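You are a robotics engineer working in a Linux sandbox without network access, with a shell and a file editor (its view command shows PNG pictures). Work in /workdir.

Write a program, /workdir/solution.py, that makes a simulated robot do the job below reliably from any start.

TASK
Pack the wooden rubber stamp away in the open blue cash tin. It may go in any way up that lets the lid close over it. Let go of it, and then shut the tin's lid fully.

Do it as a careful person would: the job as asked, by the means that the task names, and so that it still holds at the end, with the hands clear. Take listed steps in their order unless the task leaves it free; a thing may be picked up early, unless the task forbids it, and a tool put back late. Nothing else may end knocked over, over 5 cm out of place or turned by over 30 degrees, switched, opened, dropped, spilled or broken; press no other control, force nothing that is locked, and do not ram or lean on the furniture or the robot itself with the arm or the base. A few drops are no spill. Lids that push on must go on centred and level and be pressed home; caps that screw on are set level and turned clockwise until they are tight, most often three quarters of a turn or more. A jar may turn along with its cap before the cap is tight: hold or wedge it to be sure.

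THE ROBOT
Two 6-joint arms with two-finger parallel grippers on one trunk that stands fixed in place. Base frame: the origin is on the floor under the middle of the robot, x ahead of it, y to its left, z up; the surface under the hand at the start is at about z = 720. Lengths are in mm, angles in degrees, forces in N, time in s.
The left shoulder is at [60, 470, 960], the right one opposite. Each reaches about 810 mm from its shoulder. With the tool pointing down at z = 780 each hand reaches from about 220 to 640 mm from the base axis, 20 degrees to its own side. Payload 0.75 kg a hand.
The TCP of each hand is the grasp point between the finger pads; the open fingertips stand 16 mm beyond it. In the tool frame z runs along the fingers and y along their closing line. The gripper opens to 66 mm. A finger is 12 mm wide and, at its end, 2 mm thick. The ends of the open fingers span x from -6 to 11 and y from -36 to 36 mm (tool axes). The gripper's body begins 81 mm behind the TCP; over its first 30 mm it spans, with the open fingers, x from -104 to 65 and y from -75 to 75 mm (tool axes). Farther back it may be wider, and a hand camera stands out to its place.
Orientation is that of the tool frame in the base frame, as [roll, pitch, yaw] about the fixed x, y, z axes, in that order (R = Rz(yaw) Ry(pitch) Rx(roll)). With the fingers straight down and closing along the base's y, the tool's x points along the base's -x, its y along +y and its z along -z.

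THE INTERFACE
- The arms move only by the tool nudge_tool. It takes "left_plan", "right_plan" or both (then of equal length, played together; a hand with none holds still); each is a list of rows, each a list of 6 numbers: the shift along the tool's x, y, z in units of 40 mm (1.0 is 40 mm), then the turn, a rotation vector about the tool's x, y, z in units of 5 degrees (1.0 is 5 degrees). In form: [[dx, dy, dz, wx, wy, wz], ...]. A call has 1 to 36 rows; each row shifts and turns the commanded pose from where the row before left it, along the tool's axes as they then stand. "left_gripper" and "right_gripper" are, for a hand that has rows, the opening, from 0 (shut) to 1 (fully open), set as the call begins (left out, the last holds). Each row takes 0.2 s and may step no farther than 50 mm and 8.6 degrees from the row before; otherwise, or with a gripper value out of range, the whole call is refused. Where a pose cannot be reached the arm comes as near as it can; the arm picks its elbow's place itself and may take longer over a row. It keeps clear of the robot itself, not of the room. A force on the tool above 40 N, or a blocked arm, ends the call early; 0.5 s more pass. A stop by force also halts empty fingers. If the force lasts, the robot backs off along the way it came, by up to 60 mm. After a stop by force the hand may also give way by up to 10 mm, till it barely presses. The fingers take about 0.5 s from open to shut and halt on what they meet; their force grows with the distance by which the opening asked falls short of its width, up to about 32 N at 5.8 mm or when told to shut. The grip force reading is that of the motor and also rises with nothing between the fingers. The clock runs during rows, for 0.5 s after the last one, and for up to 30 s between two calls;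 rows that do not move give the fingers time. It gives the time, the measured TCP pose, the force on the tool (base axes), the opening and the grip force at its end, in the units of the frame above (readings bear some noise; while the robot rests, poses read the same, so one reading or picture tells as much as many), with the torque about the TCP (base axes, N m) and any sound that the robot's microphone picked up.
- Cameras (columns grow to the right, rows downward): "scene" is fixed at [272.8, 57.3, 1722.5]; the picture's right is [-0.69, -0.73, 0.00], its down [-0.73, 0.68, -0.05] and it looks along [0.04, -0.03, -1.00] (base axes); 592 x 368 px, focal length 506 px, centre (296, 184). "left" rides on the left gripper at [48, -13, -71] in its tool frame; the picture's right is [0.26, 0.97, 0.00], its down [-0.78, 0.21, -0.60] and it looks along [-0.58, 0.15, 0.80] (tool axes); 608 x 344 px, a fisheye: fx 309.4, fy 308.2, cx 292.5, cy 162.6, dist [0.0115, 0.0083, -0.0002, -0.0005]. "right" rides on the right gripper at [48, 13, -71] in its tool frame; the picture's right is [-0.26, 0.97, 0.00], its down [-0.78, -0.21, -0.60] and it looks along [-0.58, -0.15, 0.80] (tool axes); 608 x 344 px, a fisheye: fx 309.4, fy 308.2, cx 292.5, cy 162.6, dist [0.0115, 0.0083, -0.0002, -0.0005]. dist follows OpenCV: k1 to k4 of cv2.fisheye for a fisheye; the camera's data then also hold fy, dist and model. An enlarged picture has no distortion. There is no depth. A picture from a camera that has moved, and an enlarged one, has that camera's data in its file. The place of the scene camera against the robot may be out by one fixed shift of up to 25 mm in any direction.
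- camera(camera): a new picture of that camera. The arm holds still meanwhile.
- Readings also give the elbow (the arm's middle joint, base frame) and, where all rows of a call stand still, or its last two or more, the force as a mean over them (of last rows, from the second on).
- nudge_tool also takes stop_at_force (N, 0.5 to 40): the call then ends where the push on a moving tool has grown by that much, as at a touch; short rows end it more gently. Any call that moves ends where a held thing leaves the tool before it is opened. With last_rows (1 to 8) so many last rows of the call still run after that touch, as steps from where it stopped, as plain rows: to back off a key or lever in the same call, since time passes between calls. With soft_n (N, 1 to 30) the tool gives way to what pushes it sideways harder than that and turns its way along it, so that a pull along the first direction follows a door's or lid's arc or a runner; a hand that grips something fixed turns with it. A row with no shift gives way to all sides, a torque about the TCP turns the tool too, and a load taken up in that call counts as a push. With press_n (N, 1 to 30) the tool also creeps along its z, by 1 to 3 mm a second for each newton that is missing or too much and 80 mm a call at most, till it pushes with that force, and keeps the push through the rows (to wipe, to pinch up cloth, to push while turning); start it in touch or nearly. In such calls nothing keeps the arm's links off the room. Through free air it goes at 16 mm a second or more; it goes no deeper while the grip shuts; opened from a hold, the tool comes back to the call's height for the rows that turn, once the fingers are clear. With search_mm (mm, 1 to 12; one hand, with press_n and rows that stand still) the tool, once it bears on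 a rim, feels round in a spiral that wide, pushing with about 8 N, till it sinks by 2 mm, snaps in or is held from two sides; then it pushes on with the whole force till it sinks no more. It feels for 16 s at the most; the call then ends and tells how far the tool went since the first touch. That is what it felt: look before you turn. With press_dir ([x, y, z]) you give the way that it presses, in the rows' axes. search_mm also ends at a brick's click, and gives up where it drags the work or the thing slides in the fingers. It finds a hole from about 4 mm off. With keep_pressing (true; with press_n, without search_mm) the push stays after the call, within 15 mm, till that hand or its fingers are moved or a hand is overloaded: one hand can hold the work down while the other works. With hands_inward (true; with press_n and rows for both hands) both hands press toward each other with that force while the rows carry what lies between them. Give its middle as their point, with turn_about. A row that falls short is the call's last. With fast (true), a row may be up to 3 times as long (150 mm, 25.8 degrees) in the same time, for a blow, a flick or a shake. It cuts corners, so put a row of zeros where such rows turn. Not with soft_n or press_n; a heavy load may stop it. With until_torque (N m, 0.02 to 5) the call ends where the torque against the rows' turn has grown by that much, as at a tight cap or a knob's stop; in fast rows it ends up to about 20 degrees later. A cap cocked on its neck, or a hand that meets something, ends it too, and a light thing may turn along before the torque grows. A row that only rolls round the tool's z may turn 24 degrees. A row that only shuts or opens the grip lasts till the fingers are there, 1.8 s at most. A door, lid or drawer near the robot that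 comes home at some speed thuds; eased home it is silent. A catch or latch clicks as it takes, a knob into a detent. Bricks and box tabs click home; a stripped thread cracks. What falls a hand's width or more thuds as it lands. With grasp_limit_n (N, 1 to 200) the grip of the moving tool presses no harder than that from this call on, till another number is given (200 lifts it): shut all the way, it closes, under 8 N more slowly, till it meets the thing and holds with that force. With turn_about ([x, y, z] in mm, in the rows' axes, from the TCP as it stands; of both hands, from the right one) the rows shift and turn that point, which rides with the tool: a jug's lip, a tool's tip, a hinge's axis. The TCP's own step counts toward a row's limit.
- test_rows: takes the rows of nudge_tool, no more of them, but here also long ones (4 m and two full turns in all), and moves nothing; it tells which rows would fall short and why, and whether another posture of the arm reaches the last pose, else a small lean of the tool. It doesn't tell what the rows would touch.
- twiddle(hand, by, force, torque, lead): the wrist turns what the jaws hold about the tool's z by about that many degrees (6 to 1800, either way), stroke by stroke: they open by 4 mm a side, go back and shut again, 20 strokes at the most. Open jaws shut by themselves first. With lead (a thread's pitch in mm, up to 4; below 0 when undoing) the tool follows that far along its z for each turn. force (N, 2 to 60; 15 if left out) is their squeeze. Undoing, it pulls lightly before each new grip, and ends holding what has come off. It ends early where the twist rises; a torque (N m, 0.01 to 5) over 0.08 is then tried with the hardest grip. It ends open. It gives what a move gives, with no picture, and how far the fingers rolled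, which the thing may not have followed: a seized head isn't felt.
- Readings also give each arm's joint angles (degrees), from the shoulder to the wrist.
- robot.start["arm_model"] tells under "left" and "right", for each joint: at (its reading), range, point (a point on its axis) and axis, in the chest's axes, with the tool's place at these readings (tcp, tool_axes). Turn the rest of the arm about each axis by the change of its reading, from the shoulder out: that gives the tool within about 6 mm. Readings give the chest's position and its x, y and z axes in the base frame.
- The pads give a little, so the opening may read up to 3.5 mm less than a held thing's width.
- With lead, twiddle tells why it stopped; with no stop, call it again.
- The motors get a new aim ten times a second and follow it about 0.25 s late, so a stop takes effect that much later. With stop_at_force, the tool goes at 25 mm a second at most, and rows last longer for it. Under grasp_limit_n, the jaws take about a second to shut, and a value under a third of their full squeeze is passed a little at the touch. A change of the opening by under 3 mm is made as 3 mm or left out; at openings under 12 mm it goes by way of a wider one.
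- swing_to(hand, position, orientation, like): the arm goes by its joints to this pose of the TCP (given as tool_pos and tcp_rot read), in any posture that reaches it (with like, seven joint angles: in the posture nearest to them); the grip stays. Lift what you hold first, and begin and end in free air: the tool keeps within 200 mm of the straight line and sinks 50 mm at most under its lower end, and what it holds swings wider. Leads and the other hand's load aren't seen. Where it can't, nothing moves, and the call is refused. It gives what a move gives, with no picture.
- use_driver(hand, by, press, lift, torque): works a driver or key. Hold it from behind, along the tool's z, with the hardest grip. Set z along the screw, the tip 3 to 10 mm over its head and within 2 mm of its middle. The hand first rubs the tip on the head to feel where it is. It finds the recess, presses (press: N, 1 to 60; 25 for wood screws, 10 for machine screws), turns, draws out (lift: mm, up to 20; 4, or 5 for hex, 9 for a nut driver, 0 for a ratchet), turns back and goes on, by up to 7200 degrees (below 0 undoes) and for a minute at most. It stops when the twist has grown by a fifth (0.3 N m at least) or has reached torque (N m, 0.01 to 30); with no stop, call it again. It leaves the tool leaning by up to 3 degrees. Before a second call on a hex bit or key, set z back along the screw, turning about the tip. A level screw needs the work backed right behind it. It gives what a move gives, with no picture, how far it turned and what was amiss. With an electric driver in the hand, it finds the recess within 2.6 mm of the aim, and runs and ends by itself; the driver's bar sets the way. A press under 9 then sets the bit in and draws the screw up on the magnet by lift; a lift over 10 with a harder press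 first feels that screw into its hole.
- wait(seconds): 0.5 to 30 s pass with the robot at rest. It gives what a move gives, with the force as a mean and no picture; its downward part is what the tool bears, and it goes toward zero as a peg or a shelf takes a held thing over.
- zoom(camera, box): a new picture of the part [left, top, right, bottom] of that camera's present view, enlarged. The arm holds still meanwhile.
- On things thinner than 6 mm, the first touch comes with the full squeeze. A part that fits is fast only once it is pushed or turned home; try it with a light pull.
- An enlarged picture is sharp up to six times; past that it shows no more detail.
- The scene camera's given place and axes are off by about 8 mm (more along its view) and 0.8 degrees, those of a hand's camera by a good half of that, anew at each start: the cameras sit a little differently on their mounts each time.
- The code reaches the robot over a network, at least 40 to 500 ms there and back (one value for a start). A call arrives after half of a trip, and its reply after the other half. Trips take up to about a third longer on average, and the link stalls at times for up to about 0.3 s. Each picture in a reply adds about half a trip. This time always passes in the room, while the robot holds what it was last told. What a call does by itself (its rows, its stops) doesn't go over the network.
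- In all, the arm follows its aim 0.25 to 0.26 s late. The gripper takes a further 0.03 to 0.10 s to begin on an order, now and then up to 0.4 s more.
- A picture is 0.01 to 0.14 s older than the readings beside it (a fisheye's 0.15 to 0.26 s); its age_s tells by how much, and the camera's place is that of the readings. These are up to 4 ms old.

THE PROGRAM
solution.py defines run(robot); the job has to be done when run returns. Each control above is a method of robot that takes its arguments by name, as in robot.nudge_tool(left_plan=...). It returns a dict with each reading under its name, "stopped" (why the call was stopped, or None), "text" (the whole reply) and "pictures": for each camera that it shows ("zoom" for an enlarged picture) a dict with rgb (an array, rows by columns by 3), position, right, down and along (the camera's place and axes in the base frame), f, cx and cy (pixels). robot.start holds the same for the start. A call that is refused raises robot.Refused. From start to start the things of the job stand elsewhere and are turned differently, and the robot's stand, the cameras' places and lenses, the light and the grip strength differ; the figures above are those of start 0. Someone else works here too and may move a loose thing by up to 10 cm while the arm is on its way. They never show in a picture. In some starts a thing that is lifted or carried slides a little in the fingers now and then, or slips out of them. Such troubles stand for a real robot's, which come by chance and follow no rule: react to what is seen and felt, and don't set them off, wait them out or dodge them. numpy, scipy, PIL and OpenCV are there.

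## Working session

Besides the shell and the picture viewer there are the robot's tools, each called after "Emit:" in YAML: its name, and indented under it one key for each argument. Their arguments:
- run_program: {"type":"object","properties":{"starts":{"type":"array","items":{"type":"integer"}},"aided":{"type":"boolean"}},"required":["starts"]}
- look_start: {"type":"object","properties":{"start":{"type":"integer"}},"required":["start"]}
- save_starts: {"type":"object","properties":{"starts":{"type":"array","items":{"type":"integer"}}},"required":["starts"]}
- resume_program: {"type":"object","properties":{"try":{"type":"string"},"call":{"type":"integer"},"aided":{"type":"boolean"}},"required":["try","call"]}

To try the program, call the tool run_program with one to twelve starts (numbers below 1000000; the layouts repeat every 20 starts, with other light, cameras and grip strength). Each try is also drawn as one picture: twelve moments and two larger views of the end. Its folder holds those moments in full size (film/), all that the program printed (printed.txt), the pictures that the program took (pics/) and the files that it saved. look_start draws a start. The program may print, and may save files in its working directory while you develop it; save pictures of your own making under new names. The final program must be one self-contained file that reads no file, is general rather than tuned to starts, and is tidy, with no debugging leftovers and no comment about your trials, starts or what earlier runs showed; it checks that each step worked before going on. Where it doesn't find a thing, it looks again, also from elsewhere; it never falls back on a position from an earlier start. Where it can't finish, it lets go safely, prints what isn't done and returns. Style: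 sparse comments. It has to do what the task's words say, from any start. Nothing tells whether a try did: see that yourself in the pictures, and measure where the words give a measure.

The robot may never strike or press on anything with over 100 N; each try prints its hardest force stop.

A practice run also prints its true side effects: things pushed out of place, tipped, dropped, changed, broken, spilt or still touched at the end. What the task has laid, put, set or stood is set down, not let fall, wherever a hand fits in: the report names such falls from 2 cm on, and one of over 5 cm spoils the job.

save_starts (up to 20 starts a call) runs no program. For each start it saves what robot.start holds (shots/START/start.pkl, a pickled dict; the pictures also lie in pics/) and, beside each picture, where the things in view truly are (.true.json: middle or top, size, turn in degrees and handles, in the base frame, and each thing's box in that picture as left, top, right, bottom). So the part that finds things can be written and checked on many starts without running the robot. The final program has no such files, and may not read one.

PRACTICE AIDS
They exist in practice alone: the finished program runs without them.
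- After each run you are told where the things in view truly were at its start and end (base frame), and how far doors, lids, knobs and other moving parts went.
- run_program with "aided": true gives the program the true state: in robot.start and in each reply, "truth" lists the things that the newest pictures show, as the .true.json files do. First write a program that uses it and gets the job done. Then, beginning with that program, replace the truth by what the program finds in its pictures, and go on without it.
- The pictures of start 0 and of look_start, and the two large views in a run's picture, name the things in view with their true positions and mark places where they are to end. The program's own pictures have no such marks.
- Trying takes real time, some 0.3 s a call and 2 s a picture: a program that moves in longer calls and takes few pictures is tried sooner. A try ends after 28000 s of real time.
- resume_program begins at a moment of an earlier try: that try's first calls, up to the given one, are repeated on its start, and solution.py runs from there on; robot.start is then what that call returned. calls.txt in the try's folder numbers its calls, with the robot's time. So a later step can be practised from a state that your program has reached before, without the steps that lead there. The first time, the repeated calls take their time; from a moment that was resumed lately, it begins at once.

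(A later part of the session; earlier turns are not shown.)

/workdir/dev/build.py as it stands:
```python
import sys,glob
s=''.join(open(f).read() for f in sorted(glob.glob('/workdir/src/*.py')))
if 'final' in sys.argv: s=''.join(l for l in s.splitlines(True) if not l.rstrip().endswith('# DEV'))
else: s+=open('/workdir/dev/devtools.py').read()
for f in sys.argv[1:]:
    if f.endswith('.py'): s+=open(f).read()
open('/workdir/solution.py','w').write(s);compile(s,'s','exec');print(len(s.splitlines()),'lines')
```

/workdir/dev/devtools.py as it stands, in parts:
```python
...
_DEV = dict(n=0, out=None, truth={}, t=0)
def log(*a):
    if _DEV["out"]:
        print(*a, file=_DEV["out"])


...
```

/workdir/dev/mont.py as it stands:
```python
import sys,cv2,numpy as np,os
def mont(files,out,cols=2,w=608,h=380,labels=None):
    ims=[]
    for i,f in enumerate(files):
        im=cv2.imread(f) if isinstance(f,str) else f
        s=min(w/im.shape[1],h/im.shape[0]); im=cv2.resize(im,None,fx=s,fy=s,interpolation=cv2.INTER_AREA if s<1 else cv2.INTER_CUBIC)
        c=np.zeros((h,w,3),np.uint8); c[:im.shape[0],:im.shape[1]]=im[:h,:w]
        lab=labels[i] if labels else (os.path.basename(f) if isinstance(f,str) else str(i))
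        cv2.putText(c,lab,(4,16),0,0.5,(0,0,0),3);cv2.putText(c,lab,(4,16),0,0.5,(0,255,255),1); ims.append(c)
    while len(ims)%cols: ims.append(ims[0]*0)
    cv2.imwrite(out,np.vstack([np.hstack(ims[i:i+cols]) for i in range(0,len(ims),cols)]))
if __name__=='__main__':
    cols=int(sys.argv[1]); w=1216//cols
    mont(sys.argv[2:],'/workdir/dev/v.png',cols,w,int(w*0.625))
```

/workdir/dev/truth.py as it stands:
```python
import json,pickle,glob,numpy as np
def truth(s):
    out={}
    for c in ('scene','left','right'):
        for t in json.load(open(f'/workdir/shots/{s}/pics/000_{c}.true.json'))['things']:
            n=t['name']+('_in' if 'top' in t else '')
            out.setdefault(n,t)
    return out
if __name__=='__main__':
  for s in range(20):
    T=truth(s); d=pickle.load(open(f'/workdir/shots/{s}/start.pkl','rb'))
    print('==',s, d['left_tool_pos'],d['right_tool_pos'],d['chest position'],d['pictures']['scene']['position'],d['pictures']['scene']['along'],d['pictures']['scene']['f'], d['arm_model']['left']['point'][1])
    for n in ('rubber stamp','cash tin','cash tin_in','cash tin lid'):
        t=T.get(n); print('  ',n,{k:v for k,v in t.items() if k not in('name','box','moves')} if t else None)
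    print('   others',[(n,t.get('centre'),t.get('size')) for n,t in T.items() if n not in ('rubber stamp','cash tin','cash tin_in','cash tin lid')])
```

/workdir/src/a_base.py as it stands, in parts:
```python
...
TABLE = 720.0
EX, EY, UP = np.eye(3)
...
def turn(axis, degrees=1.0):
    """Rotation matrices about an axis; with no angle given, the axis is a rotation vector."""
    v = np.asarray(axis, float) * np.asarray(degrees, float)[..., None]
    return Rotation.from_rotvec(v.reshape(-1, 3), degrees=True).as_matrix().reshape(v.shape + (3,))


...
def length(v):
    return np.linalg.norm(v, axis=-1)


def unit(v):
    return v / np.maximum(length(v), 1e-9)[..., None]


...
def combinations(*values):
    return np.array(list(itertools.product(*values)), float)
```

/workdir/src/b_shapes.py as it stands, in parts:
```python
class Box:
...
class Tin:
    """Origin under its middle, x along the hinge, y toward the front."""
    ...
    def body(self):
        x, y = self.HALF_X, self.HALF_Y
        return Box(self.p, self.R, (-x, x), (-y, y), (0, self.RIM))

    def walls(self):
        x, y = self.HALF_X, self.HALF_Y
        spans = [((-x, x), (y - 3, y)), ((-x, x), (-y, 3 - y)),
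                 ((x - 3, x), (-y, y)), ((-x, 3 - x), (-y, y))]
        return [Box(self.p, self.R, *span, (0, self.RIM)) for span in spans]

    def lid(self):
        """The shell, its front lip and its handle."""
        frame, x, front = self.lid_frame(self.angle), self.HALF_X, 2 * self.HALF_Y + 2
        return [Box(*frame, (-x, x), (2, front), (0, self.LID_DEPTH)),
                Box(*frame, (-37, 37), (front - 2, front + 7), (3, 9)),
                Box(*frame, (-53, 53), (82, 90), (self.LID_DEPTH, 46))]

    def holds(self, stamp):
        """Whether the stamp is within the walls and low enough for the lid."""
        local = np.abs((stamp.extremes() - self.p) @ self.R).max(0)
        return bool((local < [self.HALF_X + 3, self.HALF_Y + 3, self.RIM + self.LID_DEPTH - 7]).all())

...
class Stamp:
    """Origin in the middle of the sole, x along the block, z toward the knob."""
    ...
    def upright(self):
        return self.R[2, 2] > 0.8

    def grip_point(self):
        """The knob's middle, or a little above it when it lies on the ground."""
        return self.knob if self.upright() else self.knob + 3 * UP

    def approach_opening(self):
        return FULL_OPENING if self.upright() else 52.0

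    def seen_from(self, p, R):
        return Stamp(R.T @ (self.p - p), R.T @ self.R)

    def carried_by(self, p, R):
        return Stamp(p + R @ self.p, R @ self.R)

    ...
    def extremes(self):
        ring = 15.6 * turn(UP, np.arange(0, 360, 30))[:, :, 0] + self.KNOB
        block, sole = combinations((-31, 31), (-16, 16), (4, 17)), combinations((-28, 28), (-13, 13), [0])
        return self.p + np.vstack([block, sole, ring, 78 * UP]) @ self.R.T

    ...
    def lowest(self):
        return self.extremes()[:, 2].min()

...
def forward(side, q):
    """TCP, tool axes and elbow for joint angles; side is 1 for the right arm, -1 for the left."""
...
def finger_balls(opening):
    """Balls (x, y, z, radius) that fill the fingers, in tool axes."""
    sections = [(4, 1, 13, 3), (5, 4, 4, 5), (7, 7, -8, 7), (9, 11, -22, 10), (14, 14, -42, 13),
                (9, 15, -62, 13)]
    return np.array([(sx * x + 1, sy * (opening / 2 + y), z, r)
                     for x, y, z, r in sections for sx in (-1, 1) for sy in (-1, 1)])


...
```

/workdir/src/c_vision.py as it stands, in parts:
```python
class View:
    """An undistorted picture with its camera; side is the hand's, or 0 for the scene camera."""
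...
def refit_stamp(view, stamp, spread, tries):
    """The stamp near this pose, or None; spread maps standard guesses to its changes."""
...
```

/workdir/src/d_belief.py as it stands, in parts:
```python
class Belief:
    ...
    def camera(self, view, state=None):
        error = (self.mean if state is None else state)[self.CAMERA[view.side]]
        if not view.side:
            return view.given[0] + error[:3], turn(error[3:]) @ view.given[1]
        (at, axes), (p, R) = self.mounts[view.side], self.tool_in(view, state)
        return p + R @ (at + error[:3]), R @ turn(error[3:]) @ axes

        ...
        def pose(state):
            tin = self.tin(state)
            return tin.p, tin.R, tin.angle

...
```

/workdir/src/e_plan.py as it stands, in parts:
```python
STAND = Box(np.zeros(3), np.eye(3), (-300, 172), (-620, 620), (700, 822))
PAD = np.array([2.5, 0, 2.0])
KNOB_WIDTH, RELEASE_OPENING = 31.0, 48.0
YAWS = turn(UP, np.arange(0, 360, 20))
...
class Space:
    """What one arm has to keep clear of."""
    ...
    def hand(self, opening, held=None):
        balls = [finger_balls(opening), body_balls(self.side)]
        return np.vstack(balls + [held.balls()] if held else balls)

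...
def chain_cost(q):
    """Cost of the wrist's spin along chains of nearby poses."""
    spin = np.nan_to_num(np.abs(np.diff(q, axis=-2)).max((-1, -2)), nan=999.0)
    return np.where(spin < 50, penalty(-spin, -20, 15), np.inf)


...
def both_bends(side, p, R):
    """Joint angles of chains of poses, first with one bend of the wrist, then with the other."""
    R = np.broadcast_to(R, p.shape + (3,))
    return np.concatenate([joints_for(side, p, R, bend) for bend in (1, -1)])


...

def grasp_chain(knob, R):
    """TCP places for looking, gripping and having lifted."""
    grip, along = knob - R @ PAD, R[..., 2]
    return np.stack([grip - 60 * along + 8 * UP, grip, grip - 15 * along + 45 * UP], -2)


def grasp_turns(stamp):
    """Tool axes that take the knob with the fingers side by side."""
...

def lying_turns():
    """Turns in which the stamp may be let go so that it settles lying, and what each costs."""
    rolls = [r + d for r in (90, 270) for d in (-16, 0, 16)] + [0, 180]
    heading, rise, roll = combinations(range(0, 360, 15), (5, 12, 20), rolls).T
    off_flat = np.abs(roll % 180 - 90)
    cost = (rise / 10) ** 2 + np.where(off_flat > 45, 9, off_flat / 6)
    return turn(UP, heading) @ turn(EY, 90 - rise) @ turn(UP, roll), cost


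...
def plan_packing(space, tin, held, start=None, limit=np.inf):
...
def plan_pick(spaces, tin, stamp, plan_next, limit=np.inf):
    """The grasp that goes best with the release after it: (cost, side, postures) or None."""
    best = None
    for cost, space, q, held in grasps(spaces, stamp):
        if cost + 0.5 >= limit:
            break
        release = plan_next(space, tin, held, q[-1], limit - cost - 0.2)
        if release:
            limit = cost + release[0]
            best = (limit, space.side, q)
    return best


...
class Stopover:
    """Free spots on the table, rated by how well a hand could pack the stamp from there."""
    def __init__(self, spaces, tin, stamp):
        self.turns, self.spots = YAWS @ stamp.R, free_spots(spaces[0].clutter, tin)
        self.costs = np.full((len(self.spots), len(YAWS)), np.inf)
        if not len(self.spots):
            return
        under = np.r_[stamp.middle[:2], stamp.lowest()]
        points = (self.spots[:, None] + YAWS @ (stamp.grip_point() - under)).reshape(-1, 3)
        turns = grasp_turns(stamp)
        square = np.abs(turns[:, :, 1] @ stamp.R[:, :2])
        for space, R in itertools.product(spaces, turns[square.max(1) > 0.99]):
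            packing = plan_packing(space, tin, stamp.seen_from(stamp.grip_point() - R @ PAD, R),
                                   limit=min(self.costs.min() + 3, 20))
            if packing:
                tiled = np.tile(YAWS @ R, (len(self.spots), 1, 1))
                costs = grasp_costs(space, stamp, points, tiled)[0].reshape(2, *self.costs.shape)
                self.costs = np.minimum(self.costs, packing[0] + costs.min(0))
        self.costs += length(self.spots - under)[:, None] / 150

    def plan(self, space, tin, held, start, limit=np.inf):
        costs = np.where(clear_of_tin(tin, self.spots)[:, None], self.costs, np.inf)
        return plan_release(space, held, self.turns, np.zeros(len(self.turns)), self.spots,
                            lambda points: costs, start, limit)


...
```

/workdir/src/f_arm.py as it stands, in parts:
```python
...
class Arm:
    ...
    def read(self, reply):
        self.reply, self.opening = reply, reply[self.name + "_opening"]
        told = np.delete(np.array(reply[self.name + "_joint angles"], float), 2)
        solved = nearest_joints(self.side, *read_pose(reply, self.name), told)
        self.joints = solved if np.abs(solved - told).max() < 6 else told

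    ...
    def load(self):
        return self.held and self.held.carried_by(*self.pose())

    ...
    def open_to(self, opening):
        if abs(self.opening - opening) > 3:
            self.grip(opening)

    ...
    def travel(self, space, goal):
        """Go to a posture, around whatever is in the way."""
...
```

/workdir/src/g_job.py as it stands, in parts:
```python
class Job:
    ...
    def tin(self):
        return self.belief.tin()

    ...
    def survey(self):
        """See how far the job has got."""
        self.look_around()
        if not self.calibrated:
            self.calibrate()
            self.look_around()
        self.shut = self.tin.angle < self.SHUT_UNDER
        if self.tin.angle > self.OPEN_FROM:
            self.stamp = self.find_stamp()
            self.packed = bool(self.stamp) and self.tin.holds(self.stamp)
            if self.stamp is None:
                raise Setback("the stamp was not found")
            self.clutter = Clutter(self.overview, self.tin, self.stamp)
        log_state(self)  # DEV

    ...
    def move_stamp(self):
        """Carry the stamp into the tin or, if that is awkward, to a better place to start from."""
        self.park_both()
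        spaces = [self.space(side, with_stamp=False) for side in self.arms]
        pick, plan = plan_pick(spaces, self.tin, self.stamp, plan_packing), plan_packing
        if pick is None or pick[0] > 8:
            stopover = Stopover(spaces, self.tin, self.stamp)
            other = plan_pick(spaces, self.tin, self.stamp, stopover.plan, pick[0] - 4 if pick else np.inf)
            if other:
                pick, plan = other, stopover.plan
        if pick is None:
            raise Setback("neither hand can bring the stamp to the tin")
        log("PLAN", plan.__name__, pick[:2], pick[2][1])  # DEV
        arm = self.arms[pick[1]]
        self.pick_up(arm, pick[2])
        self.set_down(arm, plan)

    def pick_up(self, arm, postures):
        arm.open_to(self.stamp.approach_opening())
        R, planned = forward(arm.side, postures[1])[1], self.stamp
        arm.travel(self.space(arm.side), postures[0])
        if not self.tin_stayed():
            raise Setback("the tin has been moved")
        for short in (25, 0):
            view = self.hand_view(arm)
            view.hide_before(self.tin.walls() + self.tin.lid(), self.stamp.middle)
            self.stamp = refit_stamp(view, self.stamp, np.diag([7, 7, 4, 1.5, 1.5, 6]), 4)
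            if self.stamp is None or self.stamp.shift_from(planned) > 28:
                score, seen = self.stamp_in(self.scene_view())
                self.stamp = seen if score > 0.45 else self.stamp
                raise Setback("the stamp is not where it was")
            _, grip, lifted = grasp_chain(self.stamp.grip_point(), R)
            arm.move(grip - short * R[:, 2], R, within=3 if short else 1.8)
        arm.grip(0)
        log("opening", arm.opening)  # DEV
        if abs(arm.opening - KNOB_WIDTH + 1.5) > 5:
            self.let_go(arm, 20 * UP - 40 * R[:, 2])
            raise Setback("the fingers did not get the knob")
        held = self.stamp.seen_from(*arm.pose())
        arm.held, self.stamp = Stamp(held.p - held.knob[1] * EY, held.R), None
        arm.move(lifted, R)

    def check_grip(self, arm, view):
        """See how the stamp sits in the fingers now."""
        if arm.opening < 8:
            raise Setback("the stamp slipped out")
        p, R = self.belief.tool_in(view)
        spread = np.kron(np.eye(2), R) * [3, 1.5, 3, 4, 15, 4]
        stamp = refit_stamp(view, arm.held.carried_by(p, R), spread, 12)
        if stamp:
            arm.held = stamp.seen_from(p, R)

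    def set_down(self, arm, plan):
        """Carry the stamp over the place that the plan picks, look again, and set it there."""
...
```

```bash
cd /workdir && ls runs/015_start17 | head -100 | tr '\n' ' '; echo; grep -n "PLAN" runs/015_start17/out.txt; awk '/PLAN/{c++} c>=2' runs/015_start17/out.txt | head -50 | cut -c1-260
```

```text
calls.txt d01_fit.jpg d02_fit.jpg d03_fit.jpg d04_fit.jpg d05_fit.jpg d06_fit.jpg d07_fit.jpg d08_fit.jpg d09_fit.jpg d10_fit.jpg d11_stamp.jpg d12_fit.jpg d13_refit.jpg d14_refit.jpg d15_refit.jpg d16_fit.jpg d17_refit.jpg d18_fit.jpg d19_refit.jpg d20_fit.jpg d21_stamp.jpg d22_fit.jpg d23_refit.jpg d24_refit.jpg d25_fit.jpg d26_stamp.jpg d27_fit.jpg d28_stamp.jpg d29_fit.jpg d30_stamp.jpg d31_fit.jpg d32_stamp.jpg d33_fit.jpg d34_stamp.jpg d35_fit.jpg d36_stamp.jpg d37_fit.jpg d38_stamp.jpg d39_fit.jpg d40_stamp.jpg d41_fit.jpg d42_stamp.jpg d43_stamp.jpg d44_stamp.jpg d45_stamp.jpg d46_stamp.jpg d47_stamp.jpg d48_stamp.jpg d49_fit.jpg d50_stamp.jpg d51_fit.jpg d52_stamp.jpg d53_fit.jpg d54_stamp.jpg d55_fit.jpg d56_stamp.jpg d57_fit.jpg d58_stamp.jpg film film.png out.txt pics printed.txt solution.py v01_search.pkl v02_refit.pkl v03_refit.pkl v04_refit.pkl v05_refit.pkl v06_refit.pkl v07_search.pkl v08_refit.pkl v09_refit.pkl v10_search.pkl v11_search.pkl v12_search.pkl v13_search.pkl v14_search.pkl v15_search.pkl v16_search.pkl v17_search.pkl v18_search.pkl v19_search.pkl v20_search.pkl v21_search.pkl v22_search.pkl v23_search.pkl v24_search.pkl v25_search.pkl v26_search.pkl v27_search.pkl v28_search.pkl v29_search.pkl 
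42:PLAN plan (np.float64(1.4733653709173633), 1) [ 35.   51.6  76.6  76.3  21.2 -93.8]
97:PLAN plan_packing (np.float64(1.053310614750645), -1) [ 53.3  56.2  78.9  -3.3 -21.1   2.6]
PLAN plan_packing (np.float64(1.053310614750645), -1) [ 53.3  56.2  78.9  -3.3 -21.1   2.6]
  mv left 98.7 [427.8 -28.4 811.5] F [-7.9, 12.6, 7.3] q [ 54.  44.  97.  -5. -26.   3.] op 65.9  
     err [-1.6  2.4 -4. ] [-0.   0.   0.4 -0.1  0.3 -0.4]
update 0 1.0 chi 0.1 [-0.   0.3 -0.1  0.   0.  -0.  -0. ]
     -> d22
refit 0.9 0.91 [-3.1 -0.3 -1.6  0.9  0.3 -0.3]
     -> d23
  mv left 101.4 [443.2 -54.6 786. ] F [-10.2, 15.4, 7.0] q [ 54.  52.  87.  -4. -23.   3.] op 65.9  
     err [-1.6  2.6 -5.6] [-0.   0.2  0.4  0.1  0.4  0.2]
  mv left 103.0 [443.8 -56.7 787.9] F [-4.6, 8.1, -1.0] q [ 54.  52.  87.  -4. -23.   3.] op 65.9  
     err [-1.   0.4 -3.8] [ 0.   0.3 -0.1 -0.1  0.2  0.1]
  mv left 104.1 [444.1 -57.4 789.9] F [1.7, -3.0, -9.2] q [ 54.  52.  87.  -4. -23.   3.] op 65.9  
     err [-0.7 -0.3 -1.7] [ 0.1  0.2 -0.1 -0.  -0.   0.1]
refit 0.87 0.9 [ 0.4 -0.1 -0.5  0.2  0.4 -0.3]
     -> d24
  mv left 106.6 [456.8 -72.8 774.1] F [-11.0, 17.2, 7.2] q [ 54.  56.  80.  -4. -20.   3.] op 65.9  
     err [-1.6  3.  -6.9] [-0.1  0.3  0.4 -0.1  0.1 -0.3]
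  mv left 108.2 [457.2 -74.4 775.7] F [-5.7, 6.8, -4.8] q [ 54.  56.  79.  -5. -20.   3.] op 65.9  
     err [-1.2  1.3 -5.3] [-0.   0.3  0.  -0.2  0.4  0.5]
  mv left 109.3 [458.7 -76.1 779.7] F [-2.6, 3.9, -7.5] q [ 54.  56.  79.  -5. -19.   3.] op 65.9  
     err [ 0.3 -0.3 -1.3] [-0.   0.2 -0.3  0.   0.1 -0.1]
  mv left 111.2 [458.5 -76.3 780.8] F [0.3, -0.7, -3.4] q [ 54.  56.  79.  -4. -19.   3.] op 28.1  
opening 28.1
  mv left 114.3 [450.3 -65.2 831.2] F [0.9, 1.7, -2.1] q [ 54.  47.  86.  -5. -17.   4.] op 0.0 stopped in row 9 (left hand): the held thing left the tool; the commanded pose is now the measured one ('EXTRA', {'stopped in row 9 (left hand)': 'the held thing le
SETBACK left arm: stopped in row 9 (left hand): the held thing left the tool; the commanded pose is now the measured one
  mv left 115.7 [450.3 -65.2 831.1] F [0.8, 1.1, -1.3] q [ 54.  47.  86.  -5. -17.   4.] op 0.0  
  mv left 121.8 [ 228.2  423.6 1098.8] F [9.5, -3.6, 6.6] q [ 14. -35. 114.  -0. 102.  15.] op 0.0  
     err [-1.5  2.3 -0.7] [-2.  -1.3  0.9  1.3 -1.  -1.8]
update 0 1.0 chi 0.1 [-0.   0.   0.  -0.   0.   0.  -0.1]
     -> d25
stamp? [534.8 -76.9 750. ] 0.79 1.0
     -> d26
STATE tin [486.9 147.1] 73.1 105.1 stamp (array([541. , -79.8, 740.1]), [0.87, -0.38, -0.31], 164) packed False cpu 20
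TRUTH tin [483.0, 150.0, 724.0] 73.0 105.0 stamp [535.0, -78.0, 742.0] 156.0 108 [701.0, 784.0]
  cal [  0.    0.2   0.2  -1.6  -0.4  -0.1  -0.4   0.2   0.1   1.6  -1.5  -1.2  -0.4  -4.9  -6.6   0.3  -0.1  -0.4  -7.5   1.1   6.   -0.2   0.4  -0.5  10.6   9.6 -11.9   0.   -0.4   0.4]
SETBACK neither hand can bring the stamp to the tin
update 0 1.0 chi 0.1 [-0.   0.   0.  -0.   0.   0.  -0.1]
     -> d27
stamp? [535.  -76.9 750. ] 0.78 1.0
     -> d28
STATE tin [487.1 147. ] 73.1 105.0 stamp (array([541.2, -80. , 740. ]), [0.87, -0.38, -0.31], 163) packed False cpu 23
TRUTH tin [483.0, 150.0, 724.0] 73.0 105.0 stamp [535.0, -78.0, 742.0] 156.0 108 [701.0, 784.0]
  cal [  0.    0.2   0.2  -1.6  -0.4  -0.2  -0.4   0.2   0.1   1.6  -1.5  -1.2  -0.4  -4.9  -6.6   0.3  -0.1  -0.4  -7.5   1.1   6.   -0.2   0.4  -0.5  10.2   9.6 -11.9   0.   -0.4   0.5]
SETBACK neither hand can bring the stamp to the tin
update 0 1.0 chi 0.0 [-0.   0.   0.   0.   0.   0.  -0.1]
     -> d29
stamp? [535.3 -77.1 750. ] 0.78 1.0
     -> d30
STATE tin [487.3 146.9] 73.1 105.0 stamp (array([541.4, -80. , 740.2]), [0.87, -0.38, -0.31], 163) packed False cpu 27
TRUTH tin [483.0, 150.0, 724.0] 73.0 105.0 stamp [535.0, -78.0, 742.0] 156.0 108 [701.0, 784.0]
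```

```bash
cd /workdir && python3 dev/mont.py 3 runs/015_start17/d23_refit.jpg runs/015_start17/d24_refit.jpg runs/015_start17/d26_stamp.jpg; cat src/d_belief.py; cat dev/env.py; cat dev/devtools.py
```

```text
class Belief:
    """A Kalman filter over the arms' joint offsets, the cameras' mounts and the tin's pose."""

    JOINTS = {1: slice(0, 6), -1: slice(6, 12)}
    CAMERA = {1: slice(12, 18), -1: slice(18, 24), 0: slice(24, 30)}
    TIN = slice(30, 34)

    def __init__(self, mounts):
        self.mounts = mounts
        joints, hand_camera = [0.9, 0.9, 0.9, 2.8, 1.8, 1.8], [5, 4, 5, 0.5, 0.5, 0.5]
        spread = np.r_[joints * 2, hand_camera * 2, 18, 18, 20, 0.8, 0.8, 0.8, np.ones(4)]
        self.mean, self.cov = np.zeros(len(spread)), np.diag(spread ** 2)

    def tin(self, state=None):
        x, y, yaw, angle = (self.mean if state is None else state)[self.TIN]
        return Tin((x, y), yaw, angle)

    def assume_tin(self, tin, shift, swing):
        self.mean[self.TIN] = [*tin.p[:2], tin.yaw, tin.angle]
        self.cov[self.TIN, self.TIN] += np.diag([shift, shift, min(shift / 3, 10), swing]) ** 2

    def offsets(self, side):
        return self.mean[self.JOINTS[side]]

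    def tool_in(self, view, state=None):
        """Where the tool truly was when its camera took this picture."""
        offsets = (self.mean if state is None else state)[self.JOINTS[view.side]]
        return forward(view.side, view.joints + offsets)[:2]

    def camera(self, view, state=None):
        error = (self.mean if state is None else state)[self.CAMERA[view.side]]
        if not view.side:
            return view.given[0] + error[:3], turn(error[3:]) @ view.given[1]
        (at, axes), (p, R) = self.mounts[view.side], self.tool_in(view, state)
        return p + R @ (at + error[:3]), R @ turn(error[3:]) @ axes

    def aim(self, view):
        view.p, view.R = self.camera(view)

    def update(self, view, colour, pose, parts, needed, jitter):
        """Match a thing, whose pose(state) is (p, R, extra), to a picture and learn from it."""
        self.aim(view)
        p, R, extra = pose(self.mean)

        def apparent(state):
            (eye, axes), (place, turned, other) = self.camera(view, state), pose(state)
            Q = view.R @ axes.T
            return np.r_[view.p + Q @ (place - eye) - p, turn_vector(Q @ turned @ R.T), other - extra]

        G = np.column_stack([apparent(self.mean + 0.01 * e) / 0.01 for e in np.eye(len(self.mean))])
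        shake = G[:, self.CAMERA[view.side]] * np.repeat([jitter, jitter / 4], 3)
        S = G @ self.cov @ G.T + shake @ shake.T + 0.02 * np.eye(7)
        root = np.linalg.cholesky(S)

        def model(w):
            x = root @ w
            return [p + x[:3] + part @ (turn(x[3:6]) @ R).T for part in parts(extra + x[6])]

        match, w, cov = best_fit(view, colour, model, 7, needed + 0.12, 6)
        log("update", view.side, round(match, 2), "chi", round(w @ w, 1), root @ w)  # DEV
        show(view, model(w), "fit")  # DEV
        if match < needed or w @ w > 45:
            return False
        gain = self.cov @ G.T @ np.linalg.inv(root).T
        self.mean = self.mean + gain @ w
        self.cov = self.cov - gain @ (np.eye(7) - cov) @ gain.T
        self.aim(view)
        return True

    def see_tin(self, view):
        def pose(state):
            tin = self.tin(state)
            return tin.p, tin.R, tin.angle

        def parts(angle):
            return [part - TABLE * UP for part in Tin((0, 0), 0, angle).parts()]

        return self.update(view, view.blue, pose, parts, 0.72, 1.2 if view.side else 0.3)

    def see_fingers(self, view, opening):
        """Learn where the hand's camera sits from the fingertips in its picture."""
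        self.aim(view)
        p, R = self.tool_in(view)
        roots = [p + part @ R.T for part in finger_parts(opening, FINGER_SECTIONS[1:])]
        view.hidden = grown(view.draw(roots), 25)
        dark = np.clip((5.1 - view.log.max(2)) / 0.7, 0, 1) * (1 - view.blue ** 2)
        tips = finger_parts(opening, FINGER_SECTIONS[:2])
        return self.update(view, dark, lambda state: (*self.tool_in(view, state), 0.0),
                           lambda _: tips, 0.6, 0.5)


import sys,pickle,glob,time;sys.path.insert(0,'/workdir/dev')
for f in sorted(glob.glob('/workdir/src/*.py')): exec(compile(open(f).read(),f,'exec'))
exec(open('/workdir/dev/devtools.py').read())
from mont import mont
from truth import truth
np.set_printoptions(precision=1,suppress=True,linewidth=200)
def overlay(v,parts,im=None,col=(0,255,0)):
    if im is None:
        im=v.rgb[...,::-1].copy();im[v.hidden]=im[v.hidden]*0.7+np.array([0,0,70])
    a,b,s,n=outline(v,parts,4);P=v.project(np.vstack(parts));P=P[a]*(1-s)+P[b]*s
    for p in P: cv2.circle(im,tuple(int(round(t)) for t in p),1,col,-1)
    return im
def undist(pic,f=420.,cx=300.,cy=260.,w=600,h=340):
    u,v=np.meshgrid(np.arange(w),np.arange(h));x=(u-cx)/f;y=(v-cy)/f;r=np.hypot(x,y)+1e-9;t=np.arctan(r);k=pic['dist']
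    td=t*(1+k[0]*t**2+k[1]*t**4+k[2]*t**6+k[3]*t**8)
    rgb=cv2.remap(pic['rgb'],(pic['cx']+pic['f']*x*td/r).astype('f4'),(pic['cy']+pic['fy']*y*td/r).astype('f4'),cv2.INTER_CUBIC,borderMode=cv2.BORDER_REPLICATE)
    return dict(pic,rgb=rgb,f=f,cx=cx,cy=cy)
def loadv(f):
    d=pickle.load(open(f,'rb'));R=d['R']
    v=View(dict(rgb=cv2.imdecode(d['jpg'],1),position=d['p'],right=R[:,0],down=R[:,1],along=R[:,2],f=d['f'],cx=d['centre'][0],cy=d['centre'][1]),d['side'])
    v.hidden=np.unpackbits(d['hidden'])[:v.hidden.size].reshape(v.shape)>0
    if 'tin' in d: d['tin']=Tin(*d['tin'])
    if 'stamp' in d: d['stamp']=Stamp(*d['stamp'])
    return v,d
def gray(a,lo=0,hi=1): return cv2.cvtColor((np.clip((a-lo)/(hi-lo),0,1)*255).astype('u1'),cv2.COLOR_GRAY2BGR)
def crop(im,c,r):
    im=cv2.copyMakeBorder(im,r,r,r,r,cv2.BORDER_CONSTANT);x,y=np.clip(np.round(c).astype(int),0,None);return im[y:y+2*r,x:x+2*r]


import pickle, time
np.set_printoptions(precision=1, suppress=True, linewidth=200)
_DEV = dict(n=0, out=None, truth={}, t=0)


def log(*a):
    if _DEV["out"]:
        print(*a, file=_DEV["out"])


def log_begin(robot):
    _DEV["out"] = open("out.txt", "w", buffering=1)
    _DEV["truth"] = {t["name"]: t for t in robot.start.get("truth", [])[::-1]}


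def show(v, parts, tag):
    if not _DEV["out"]:
        return
    im = v.rgb[..., ::-1].copy()
    im[v.hidden] = im[v.hidden] * 0.7 + np.array([0, 0, 70])
    if len(parts):
        a, b, s, n = outline(v, parts, 4)
        P = v.project(np.vstack(parts))
        for p in P[a] * (1 - s) + P[b] * s:
            cv2.circle(im, tuple(int(round(t)) for t in p), 1, (0, 255, 0), -1)
    _DEV["n"] += 1
    cv2.imwrite(f"d{_DEV['n']:02d}_{tag}.jpg", im)
    log(f"     -> d{_DEV['n']:02d}")


def log_move(arm):
    r = arm.reply
    extra = {k: v for k, v in r.items() if not k.startswith(("left", "right", "chest")) and k not in ("t", "text", "truth", "pictures", "stopped")}
    log("  mv", arm.name, r["t"], arm.pose()[0], "F", r[arm.name + "_ft_force"], "q", arm.joints.round(), "op", arm.opening, r["stopped"] or "", ("EXTRA", extra) if extra else "")


def dump(tag, v, **kw):
    if not _DEV["out"]:
        return
    d = dict(jpg=cv2.imencode(".png", v.rgb)[1], p=v.p, R=v.R, f=v.f, centre=v.centre, side=v.side, hidden=np.packbits(v.hidden))
    for k, x in kw.items():
        d[k] = (x.p, x.R) if isinstance(x, Stamp) else (x.p, x.yaw, x.angle) if isinstance(x, Tin) else x
    _DEV["t"] += 1
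    pickle.dump(d, open(f"v{_DEV['t']:02d}_{tag}.pkl", "wb"))


def log_state(job):
    tin = job.belief.tin()
    st = job.stamp
    for a in job.arms.values():
        if a.held:
            st = a.held.carried_by(*a.pose())
    log("STATE tin", tin.p[:2], round(tin.yaw, 1), round(tin.angle, 1), "stamp", st and (st.middle, st.R[:, 2].round(2).tolist(), round(float(np.degrees(np.arctan2(st.R[1, 0], st.R[0, 0]))))), "packed", job.packed, "cpu", round(time.process_time()))
    if "truth" in job.robot.start:
        T = {t["name"]: t for t in job.robot.camera(camera="scene")["truth"][::-1]}
        s, c, l = (T.get(k, {}) for k in ("rubber stamp", "cash tin", "cash tin lid"))
        log("TRUTH tin", c.get("top"), c.get("yaw"), l.get("now"), "stamp", s.get("centre"), s.get("yaw"), s.get("tilt"), s.get("foot_top_z"))
    log("  cal", job.belief.mean[:30])
```

View /workdir/dev/v.png

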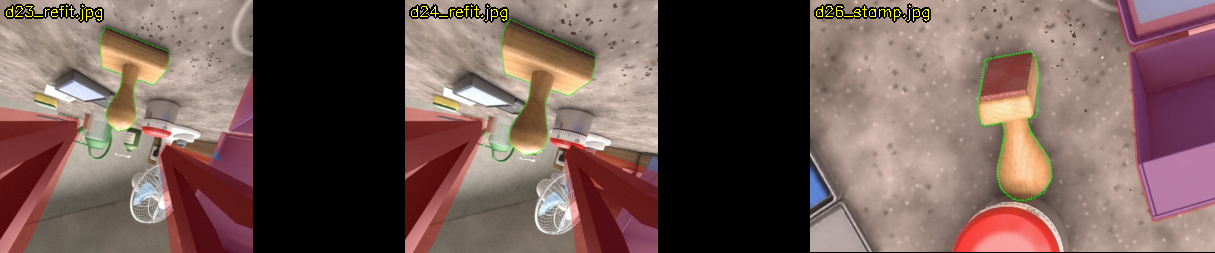

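```bash
cd /workdir && cp -r src src_v2 && python3 - <<'EOF'
import re
def sub(f, a, b, n=1):
    s=open(f).read(); assert s.count(a)>=1, (f,a); open(f,'w').write(s.replace(a,b) if n==0 else s.replace(a,b,n))
f='src/b_shapes.py'
sub(f,'''    def grip_point(self):
        """The knob's middle, or a little above it when it lies on the ground."""
        return self.knob if self.upright() else self.knob + 3 * UP

''','''    def holds(self):
        """Where the pads can go: (point between them, closing line, width, cost)."""
        across = self.R[:, 0] * [1, 1, 0] if self.upright() else np.cross(self.R[:, 2], UP)
        lines = turn(UP, np.arange(0, 180, 15)) @ unit(across)
        skews = np.abs(lines @ self.R[:, 2])
        holds = [(self.knob, line, 31.0, 8 * skew) for line, skew in zip(lines, skews) if skew < 0.3]
        for x, (axis, width) in itertools.product((-23, 23), ((1, 32.0), (2, 17.0))):
            holds.append((self.p + self.R @ [x, 0, 9], self.R[:, axis], width, 1.5))
        ground = self.lowest()
        return [(np.r_[point[:2], max(point[2], ground + 19)], line, width, cost)
                for point, line, width, cost in holds if point[2] > ground + 13 and abs(line[2]) < 0.6]

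    def distance(self, points):
        block = Box(self.p, self.R, (-31, 31), (-16, 16), (0, 17)).distance(points)
        handle = [length(points - self.p - z * self.R[:, 2]) - r for r, z in self.PROFILE[:5]]
        return np.min([block] + handle, 0)

''')
sub(f,'''    def holds(self, stamp):
        """Whether''','''    def contains(self, stamp):
        """Whether''')
f='src/e_plan.py'
s=open(f).read()
a=s.index('def grasp_chain'); b=s.index('def lying_turns')
s=s[:a]+'''def grasp_chain(point, R):
    """TCP places for looking, gripping and having lifted."""
    grip, along = point - R @ PAD, R[..., 2]
    return np.stack([grip - 60 * along + 8 * UP, grip, grip - 15 * along + 45 * UP], -2)


class Grasp:
    def __init__(self, stamp, point, R, width, cost):
        self.point, self.R, self.width, self.cost = point, R, width, cost
        self.on_stamp = stamp.R.T @ (point - stamp.p)
        self.held = stamp.seen_from(point - R @ PAD, R)


def grasps_of(stamp):
    """Grasps in which the hand touches the stamp with its pads only."""
    leans = (15, 30, 40, 50, 58, 66)
    lean, flip = combinations([0, *leans, *np.negative(leans)], (0, 180)).T
    grasps, way_in = [], np.outer(np.arange(0, 60, 6), UP)[:, None]
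    for point, line, width, cost in stamp.holds():
        down = unit(line * line[2] - UP)
        fingers = np.vstack([finger_balls(width + 12), finger_balls(stamp.approach_opening())])
        for R in np.column_stack([np.cross(line, down), line, down]) @ turn(EY, lean) @ turn(UP, flip):
            grasp = Grasp(stamp, point, R, width, cost)
            if (grasp.held.distance(fingers[:, :3] - way_in) > fingers[:, 3]).all():
                grasps.append(grasp)
    return grasps


def grasp_costs(space, stamp, points, R):
    """Costs and postures of grasps at these points, with either bend of the wrist."""
    q = both_bends(space.side, grasp_chain(points, R), R[:, None])
    return space.cost(q, space.hand(stamp.approach_opening())).max(1) + chain_cost(q), q


def picks(spaces, stamp):
    """All ways to take the stamp, best first: (cost, space, postures, grasp)."""
    grasps, found = grasps_of(stamp), []
    points = np.reshape([grasp.point for grasp in grasps], (-1, 3))
    axes = np.reshape([grasp.R for grasp in grasps], (-1, 3, 3))
    for space in spaces if grasps else []:
        for cost, q, grasp in zip(*grasp_costs(space, stamp, points, axes), grasps * 2):
            found.append((cost + grasp.cost, space, q, grasp))
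    return sorted(found, key=lambda pick: pick[0])


'''+s[b:]
open(f,'w').write(s)
sub(f,'''    cost = (rise / 10) ** 2 + np.where(off_flat > 45, 9, off_flat / 6)
    return turn(UP, heading) @ turn(EY, 90 - rise) @ turn(UP, roll), cost
''','''    on_end = off_flat > 45
    cost = (rise / 10) ** 2 + np.where(on_end, 9, off_flat / 6)
    return turn(UP, heading) @ turn(EY, np.where(on_end, 108, 90) - rise) @ turn(UP, roll), cost
''')
sub(f,'''(cost, side, postures) or None."""
    best = None
    for cost, space, q, held in grasps(spaces, stamp):
        if cost + 0.5 >= limit:
            break
        release = plan_next(space, tin, held, q[-1], limit - cost - 0.2)
        if release:
            limit = cost + release[0]
            best = (limit, space.side, q)
''','''(cost, side, posture, grasp) or None."""
    best = None
    for cost, space, q, grasp in picks(spaces, stamp):
        if cost + 0.5 >= limit:
            break
        release = plan_next(space, tin, grasp.held, q[-1], limit - cost - 0.2)
        if release:
            limit = cost + release[0]
            best = (limit, space.side, q[0], grasp)
''')
sub(f,'''        points = (self.spots[:, None] + YAWS @ (stamp.grip_point() - under)).reshape(-1, 3)
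        turns = grasp_turns(stamp)
        square = np.abs(turns[:, :, 1] @ stamp.R[:, :2])
        for space, R in itertools.product(spaces, turns[square.max(1) > 0.99]):
            packing = plan_packing(space, tin, stamp.seen_from(stamp.grip_point() - R @ PAD, R),
                                   limit=min(self.costs.min() + 3, 20))
            if packing:
                tiled = np.tile(YAWS @ R, (len(self.spots), 1, 1))
                costs = grasp_costs(space, stamp, points, tiled)[0].reshape(2, *self.costs.shape)
                self.costs = np.minimum(self.costs, packing[0] + costs.min(0))
''','''        square = [grasp for grasp in grasps_of(stamp) if np.abs(grasp.held.R[1]).max() > 0.99]
        for space, grasp in itertools.product(spaces, square):
            packing = plan_packing(space, tin, grasp.held, limit=min(self.costs.min() + 3, 20))
            if packing:
                points = (self.spots[:, None] + YAWS @ (grasp.point - under)).reshape(-1, 3)
                axes = np.tile(YAWS @ grasp.R, (len(self.spots), 1, 1))
                costs = grasp_costs(space, stamp, points, axes)[0].reshape(2, *self.costs.shape)
                self.costs = np.minimum(self.costs, packing[0] + grasp.cost + costs.min(0))
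''')
f='src/g_job.py'
sub(f,'self.tin.holds(','self.tin.contains(')
sub(f,'''        log("PLAN", plan.__name__, pick[:2], pick[2][1])  # DEV
        arm = self.arms[pick[1]]
        self.pick_up(arm, pick[2])
        self.set_down(arm, plan)

    def pick_up(self, arm, postures):
        arm.open_to(self.stamp.approach_opening())
        R, planned = forward(arm.side, postures[1])[1], self.stamp
        arm.travel(self.space(arm.side), postures[0])
''','''        _, side, posture, grasp = pick
        log("PLAN", plan.__name__, pick[:2], posture, grasp.on_stamp, grasp.width, grasp.R[:, 2].round(2).tolist())  # DEV
        self.pick_up(self.arms[side], posture, grasp)
        self.set_down(self.arms[side], plan)

    def pick_up(self, arm, posture, grasp):
        arm.open_to(self.stamp.approach_opening())
        R, planned = grasp.R, self.stamp
        arm.travel(self.space(arm.side), posture)
''')
sub(f,'grasp_chain(self.stamp.grip_point(), R)','grasp_chain(self.stamp.p + self.stamp.R @ grasp.on_stamp, R)')
sub(f,'''arm.opening - KNOB_WIDTH + 1.5''','''arm.opening - grasp.width + 1.5''')
sub(f,'''did not get the knob")
        held = self.stamp.seen_from(*arm.pose())
        arm.held, self.stamp = Stamp(held.p - held.knob[1] * EY, held.R), None
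''','''did not get hold of the stamp")
        held = self.stamp.seen_from(*arm.pose())
        off_centre = (held.p + held.R @ grasp.on_stamp) * EY
        arm.held, self.stamp = Stamp(held.p - off_centre, held.R), None
''')
sub(f,'''        spread = np.kron(np.eye(2), R) * [3, 1.5, 3, 4, 15, 4]
        stamp = refit_stamp(view, arm.held.carried_by(p, R), spread, 12)
''','''        expected = arm.held.carried_by(p, R)
        spread = np.kron(np.eye(2), R) * [3, 1.5, 3, 4, 15, 4]
        spread[:3, 3:] = np.cross(np.radians(spread[3:, 3:].T), expected.knob - p - R @ PAD).T
        stamp = refit_stamp(view, expected, spread, 12)
''')
sub('src/e_plan.py','KNOB_WIDTH, RELEASE_OPENING = 31.0, 48.0','RELEASE_OPENING = 48.0')
EOF
cat dev/feas.py; cat dev/truth.py; ls shots | head -50 | tr '\n' ' '
```

```text
exec(open('/workdir/dev/env.py').read())
class NoClutter:
    def top(s,p): return np.full(p.shape[:-1],TABLE)
pert=int(sys.argv[1]);rng=np.random.default_rng(pert)
for s in range(20):
    T=truth(s);tin=Tin(T['cash tin']['centre'],T['cash tin']['yaw'],105)
    st=Stamp(np.r_[T['rubber stamp']['centre'][:2],720],turn(UP,T['rubber stamp']['yaw']))
    while pert:
        d=turn(UP,rng.uniform(0,360))[:,0]*rng.uniform(50,100);t2,s2=tin,st
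        if rng.random()<.5: t2=tin.changed(np.r_[d[:2],rng.uniform(-15,15),0])
        else: s2=Stamp(st.p+d,turn(UP,rng.uniform(-30,30))@st.R)
        if t2.body().distance(s2.extremes()).min()>15 and t2.body().corners()[:,0].min()>200: tin,st=t2,s2;break
    t=time.time();base=[Space(side,[STAND],NoClutter()) for side in(1,-1)];sp=[b.adding(tin.walls()+tin.lid()) for b in base]
    pk=plan_pick(sp,tin,st);t1=time.time()-t;txt='NONE'
    if pk:
        p,R,_=forward(pk[1],pk[2][1]);held=st.seen_from(p,R);space=sp[pk[1]<0];c,q=plan_packing(space,tin,held);p2,R2,_=forward(pk[1],q[-1]);e=held.carried_by(p2,R2)
        txt=f"cost {pk[0]:.1f} side {pk[1]} lean {np.degrees(np.arccos(-R[2,2])):.0f} camdown {R[2,0]<0} -> lean {np.degrees(np.arccos(-R2[2,2])):.0f} rise {np.degrees(np.arcsin(e.R[2,2])):.0f} roll {np.degrees(np.arcsin(e.R[2,0])):.0f} gap {space.room(q,space.hand(48))[0].min():.0f} dq {(q[0]-pk[2][2])[3:].round()}"
    t=time.time();L=plan_lid(base,tin,4.5)
    print(s,txt,f'{t1:.1f}s |',(f'{L.cost:.1f} {L.side} {L.rim[:2]} {L.first} {L.last}' if L else 'NO LID'),f'{time.time()-t:.1f}s',flush=True)
import json,pickle,glob,numpy as np
def truth(s):
    out={}
    for c in ('scene','left','right'):
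        for t in json.load(open(f'/workdir/shots/{s}/pics/000_{c}.true.json'))['things']:
            n=t['name']+('_in' if 'top' in t else '')
            out.setdefault(n,t)
    return out
if __name__=='__main__':
  for s in range(20):
    T=truth(s); d=pickle.load(open(f'/workdir/shots/{s}/start.pkl','rb'))
    print('==',s, d['left_tool_pos'],d['right_tool_pos'],d['chest position'],d['pictures']['scene']['position'],d['pictures']['scene']['along'],d['pictures']['scene']['f'], d['arm_model']['left']['point'][1])
    for n in ('rubber stamp','cash tin','cash tin_in','cash tin lid'):
        t=T.get(n); print('  ',n,{k:v for k,v in t.items() if k not in('name','box','moves')} if t else None)
    print('   others',[(n,t.get('centre'),t.get('size')) for n,t in T.items() if n not in ('rubber stamp','cash tin','cash tin_in','cash tin lid')])
0 1 10 11 12 13 14 15 16 17 18 19 2 3 4 5 6 7 8 9 
```

```bash
cd /workdir && cat > dev/feas2.py <<'EOF'
exec(open('/workdir/dev/env.py').read())
seed=int(sys.argv[1]);mode=sys.argv[2];rng=np.random.default_rng(seed)
for s in range(20):
    T=truth(s);tin=Tin(T['cash tin']['centre'],T['cash tin']['yaw'],105)
    st=Stamp(np.r_[T['rubber stamp']['centre'][:2],720],turn(UP,T['rubber stamp']['yaw']))
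    view=View(pickle.load(open(f'/workdir/shots/{s}/start.pkl','rb'))['pictures']['scene'])
    class NoClutter:
        def top(s,p): return np.full(p.shape[:-1],TABLE)
    att=0
    while mode!='orig':
        att=rng.integers(1,3) if mode=='table' else rng.integers(3)
        R=turn(UP,rng.uniform(0,360))@[np.eye(3),turn(EX,90),turn(EY,108)][att]
        c=(st.p+(tin.p-st.p)*rng.uniform(0,.5)+turn(UP,rng.uniform(0,360))[:,0]*rng.uniform(0,110)) if mode=='table' else tin.p+tin.R@(rng.uniform(-1,1,3)*[125,84,0])
        s2=Stamp(c,R);s2=Stamp(c+(TABLE+(0 if mode=='table' else 4)-s2.lowest())*UP,R)
        if mode=='table' and tin.body().distance(s2.extremes()).min()>0 and STAND.distance(s2.extremes()).min()>0: st=s2;break
        if mode=='tin' and (np.abs((s2.extremes()-tin.p)@tin.R).max(0)[:2]<[122,81]).all(): st=s2;break
    t=time.time();sp=[Space(side,[STAND]+tin.walls()+tin.lid(),NoClutter()) for side in(1,-1)]
    pk=plan_pick(sp,tin,st,plan_packing);t1=time.time()-t
    def d(pk): return 'NONE' if not pk else f"{pk[0]:.1f} side {pk[1]} w {pk[3].width:.0f} lean {np.degrees(np.arccos(-pk[3].R[2,2])):.0f}"
    o=''
    if pk is None or pk[0]>8:
        so=Stopover(sp,tin,st);o=d(plan_pick(sp,tin,st,so.plan,pk[0]-4 if pk else np.inf))
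    print(s,att,st.middle[:2].round(),len(grasps_of(st)),d(pk),f'{t1:.1f}s |',o,f'{time.time()-t:.1f}s',flush=True)
EOF
(python3 dev/feas2.py 0 orig > /tmp/a.txt &  python3 dev/feas2.py 1 table > /tmp/b.txt; wait); cat /tmp/a.txt /tmp/b.txt
```

```text
0 0 [ 307. -163.] 312 2.2 side 1 w 31 lean 40 2.8s |  2.8s
1 0 [ 381. -136.] 312 1.6 side -1 w 31 lean 58 3.9s |  3.9s
2 0 [ 487. -122.] 312 3.3 side 1 w 31 lean 50 1.8s |  1.8s
3 0 [ 474. -155.] 312 1.0 side 1 w 31 lean 50 1.5s |  1.6s
4 0 [ 323. -177.] 312 3.0 side -1 w 31 lean 58 5.3s |  5.4s
5 0 [ 513. -163.] 312 NONE 6.0s | 1.6 side 1 w 31 lean 0 10.7s
6 0 [262. -58.] 312 1.8 side -1 w 31 lean 50 6.5s |  6.6s
7 0 [ 377. -159.] 312 4.0 side -1 w 31 lean 66 11.4s |  11.4s
8 0 [ 306. -205.] 312 2.0 side 1 w 31 lean 66 2.5s |  2.5s
9 0 [ 519. -157.] 312 11.2 side 1 w 31 lean 30 9.0s | 1.6 side 1 w 31 lean 15 14.6s
10 0 [ 363. -125.] 312 0.9 side -1 w 31 lean 40 4.8s |  4.9s
11 0 [ 329. -156.] 312 4.1 side 1 w 31 lean 50 11.2s |  11.3s
12 0 [ 317. -214.] 312 0.8 side 1 w 31 lean 50 1.4s |  1.4s
13 0 [ 540. -163.] 312 8.1 side 1 w 31 lean 40 5.5s | 1.6 side 1 w 31 lean 15 12.5s
14 0 [453. -40.] 312 1.6 side -1 w 31 lean 50 5.2s |  5.3s
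15 0 [ 380. -138.] 312 2.9 side 1 w 31 lean 50 3.7s |  3.7s
16 0 [ 369. -199.] 312 3.5 side 1 w 31 lean 50 4.7s |  4.8s
17 0 [543. -41.] 312 10.6 side 1 w 31 lean 40 3.2s | 1.3 side 1 w 31 lean 40 9.6s
18 0 [504. -85.] 312 8.5 side 1 w 31 lean 40 8.4s | 1.2 side 1 w 31 lean 15 14.7s
19 0 [ 449. -133.] 312 7.0 side -1 w 31 lean 66 11.6s |  11.7s
0 1 [ 338. -197.] 85 2.3 side 1 w 31 lean 40 0.2s |  0.3s
1 2 [317.  -3.] 106 4.9 side 1 w 17 lean 52 0.9s |  0.9s
2 1 [ 458. -133.] 85 4.3 side 1 w 31 lean 40 0.7s |  0.7s
3 1 [ 352. -118.] 85 3.6 side 1 w 17 lean 40 0.1s |  0.2s
4 1 [427. -51.] 85 9.7 side 1 w 17 lean 50 0.6s | 3.9 side 1 w 17 lean 50 10.8s
5 1 [498.  -1.] 85 NONE 1.0s | 3.9 side 1 w 31 lean 30 9.0s
6 1 [406. -65.] 85 2.8 side -1 w 31 lean 40 0.6s |  0.6s
7 1 [461. -70.] 85 4.9 side -1 w 31 lean 50 1.4s |  1.5s
8 1 [ 321. -135.] 85 2.7 side 1 w 31 lean 15 0.1s |  0.2s
9 2 [ 619. -121.] 106 15.8 side 1 w 17 lean 52 0.6s | 6.7 side 1 w 17 lean 60 14.7s
10 1 [ 336. -103.] 85 2.9 side -1 w 17 lean 40 0.6s |  0.6s
11 1 [ 283. -130.] 85 3.3 side -1 w 17 lean 30 0.5s |  0.5s
12 1 [ 427. -201.] 85 3.4 side 1 w 17 lean 50 0.1s |  0.2s
13 2 [ 479. -163.] 106 13.9 side 1 w 17 lean 52 1.0s | 5.7 side 1 w 17 lean 52 17.9s
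14 1 [480. -25.] 85 16.1 side 1 w 17 lean 50 0.5s | 4.4 side 1 w 17 lean 50 9.1s
15 2 [ 397. -149.] 106 6.4 side 1 w 17 lean 60 1.0s |  1.0s
16 2 [ 407. -110.] 106 6.4 side 1 w 17 lean 43 0.9s |  1.0s
17 1 [417. -25.] 85 9.6 side -1 w 31 lean 15 1.0s | 3.2 side 1 w 17 lean 50 10.2s
18 1 [428. -28.] 85 12.0 side 1 w 17 lean 50 0.7s | 3.8 side 1 w 17 lean 50 10.1s
19 1 [483. -72.] 85 16.3 side 1 w 17 lean 50 1.4s | 4.1 side 1 w 31 lean 40 11.6s
```

```bash
cd /workdir && (python3 dev/feas2.py 2 tin > /tmp/a.txt &  python3 dev/feas2.py 3 table > /tmp/b.txt; wait); awk '$2==0' /tmp/a.txt; grep NONE /tmp/b.txt; python3 dev/build.py; grep -n -E "11[0-9]\.[0-9]|12[0-9]\.[0-9]" runs/015_start17/calls.txt | cut -c1-140 | head
```

```text
1 0 [404.  82.] 312 2.1 side 1 w 31 lean 50 1.8s |  1.8s
5 0 [616. 161.] 312 5.1 side -1 w 31 lean 30 1.5s |  1.6s
9 0 [620.  54.] 312 5.9 side -1 w 31 lean 66 1.1s |  1.2s
10 0 [467. 264.] 312 3.8 side -1 w 31 lean 30 1.2s |  1.2s
11 0 [509.  35.] 312 2.1 side -1 w 31 lean 50 1.9s |  2.0s
12 0 [596. -50.] 312 1.5 side 1 w 31 lean 66 0.2s |  0.3s
17 0 [490.  97.] 312 1.7 side -1 w 31 lean 30 1.6s |  1.7s
18 0 [461. 116.] 312 2.3 side -1 w 31 lean 40 1.7s |  1.8s
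13 2 [520. -46.] 106 NONE 0.0s | NONE 16.9s
1638 lines
61:61 111.2 s nudge_tool
62:62 114.3 s nudge_tool
63:63 115.7 s nudge_tool
64:64 121.8 s nudge_tool
65:65 122.7 s swing_to
66:66 122.8 s zoom
67:67 123.0 s camera
68:68 123.2 s zoom
69:69 123.8 s camera
70:70 127.0 s zoom
```

```bash
cd /workdir && python3 - <<'EOF'
s=open('dev/devtools.py').read()
s=s.replace('''    _DEV["truth"] = {t''','''    pics = robot.start.setdefault("pictures", {})
    for c in ("scene", "left", "right"):
        if c not in pics:
            pics[c] = robot.camera(camera=c)["pictures"][c]
    _DEV["truth"] = {t''')
open('dev/devtools.py','w').write(s)
EOF
python3 dev/build.py
```

```text
1642 lines
```

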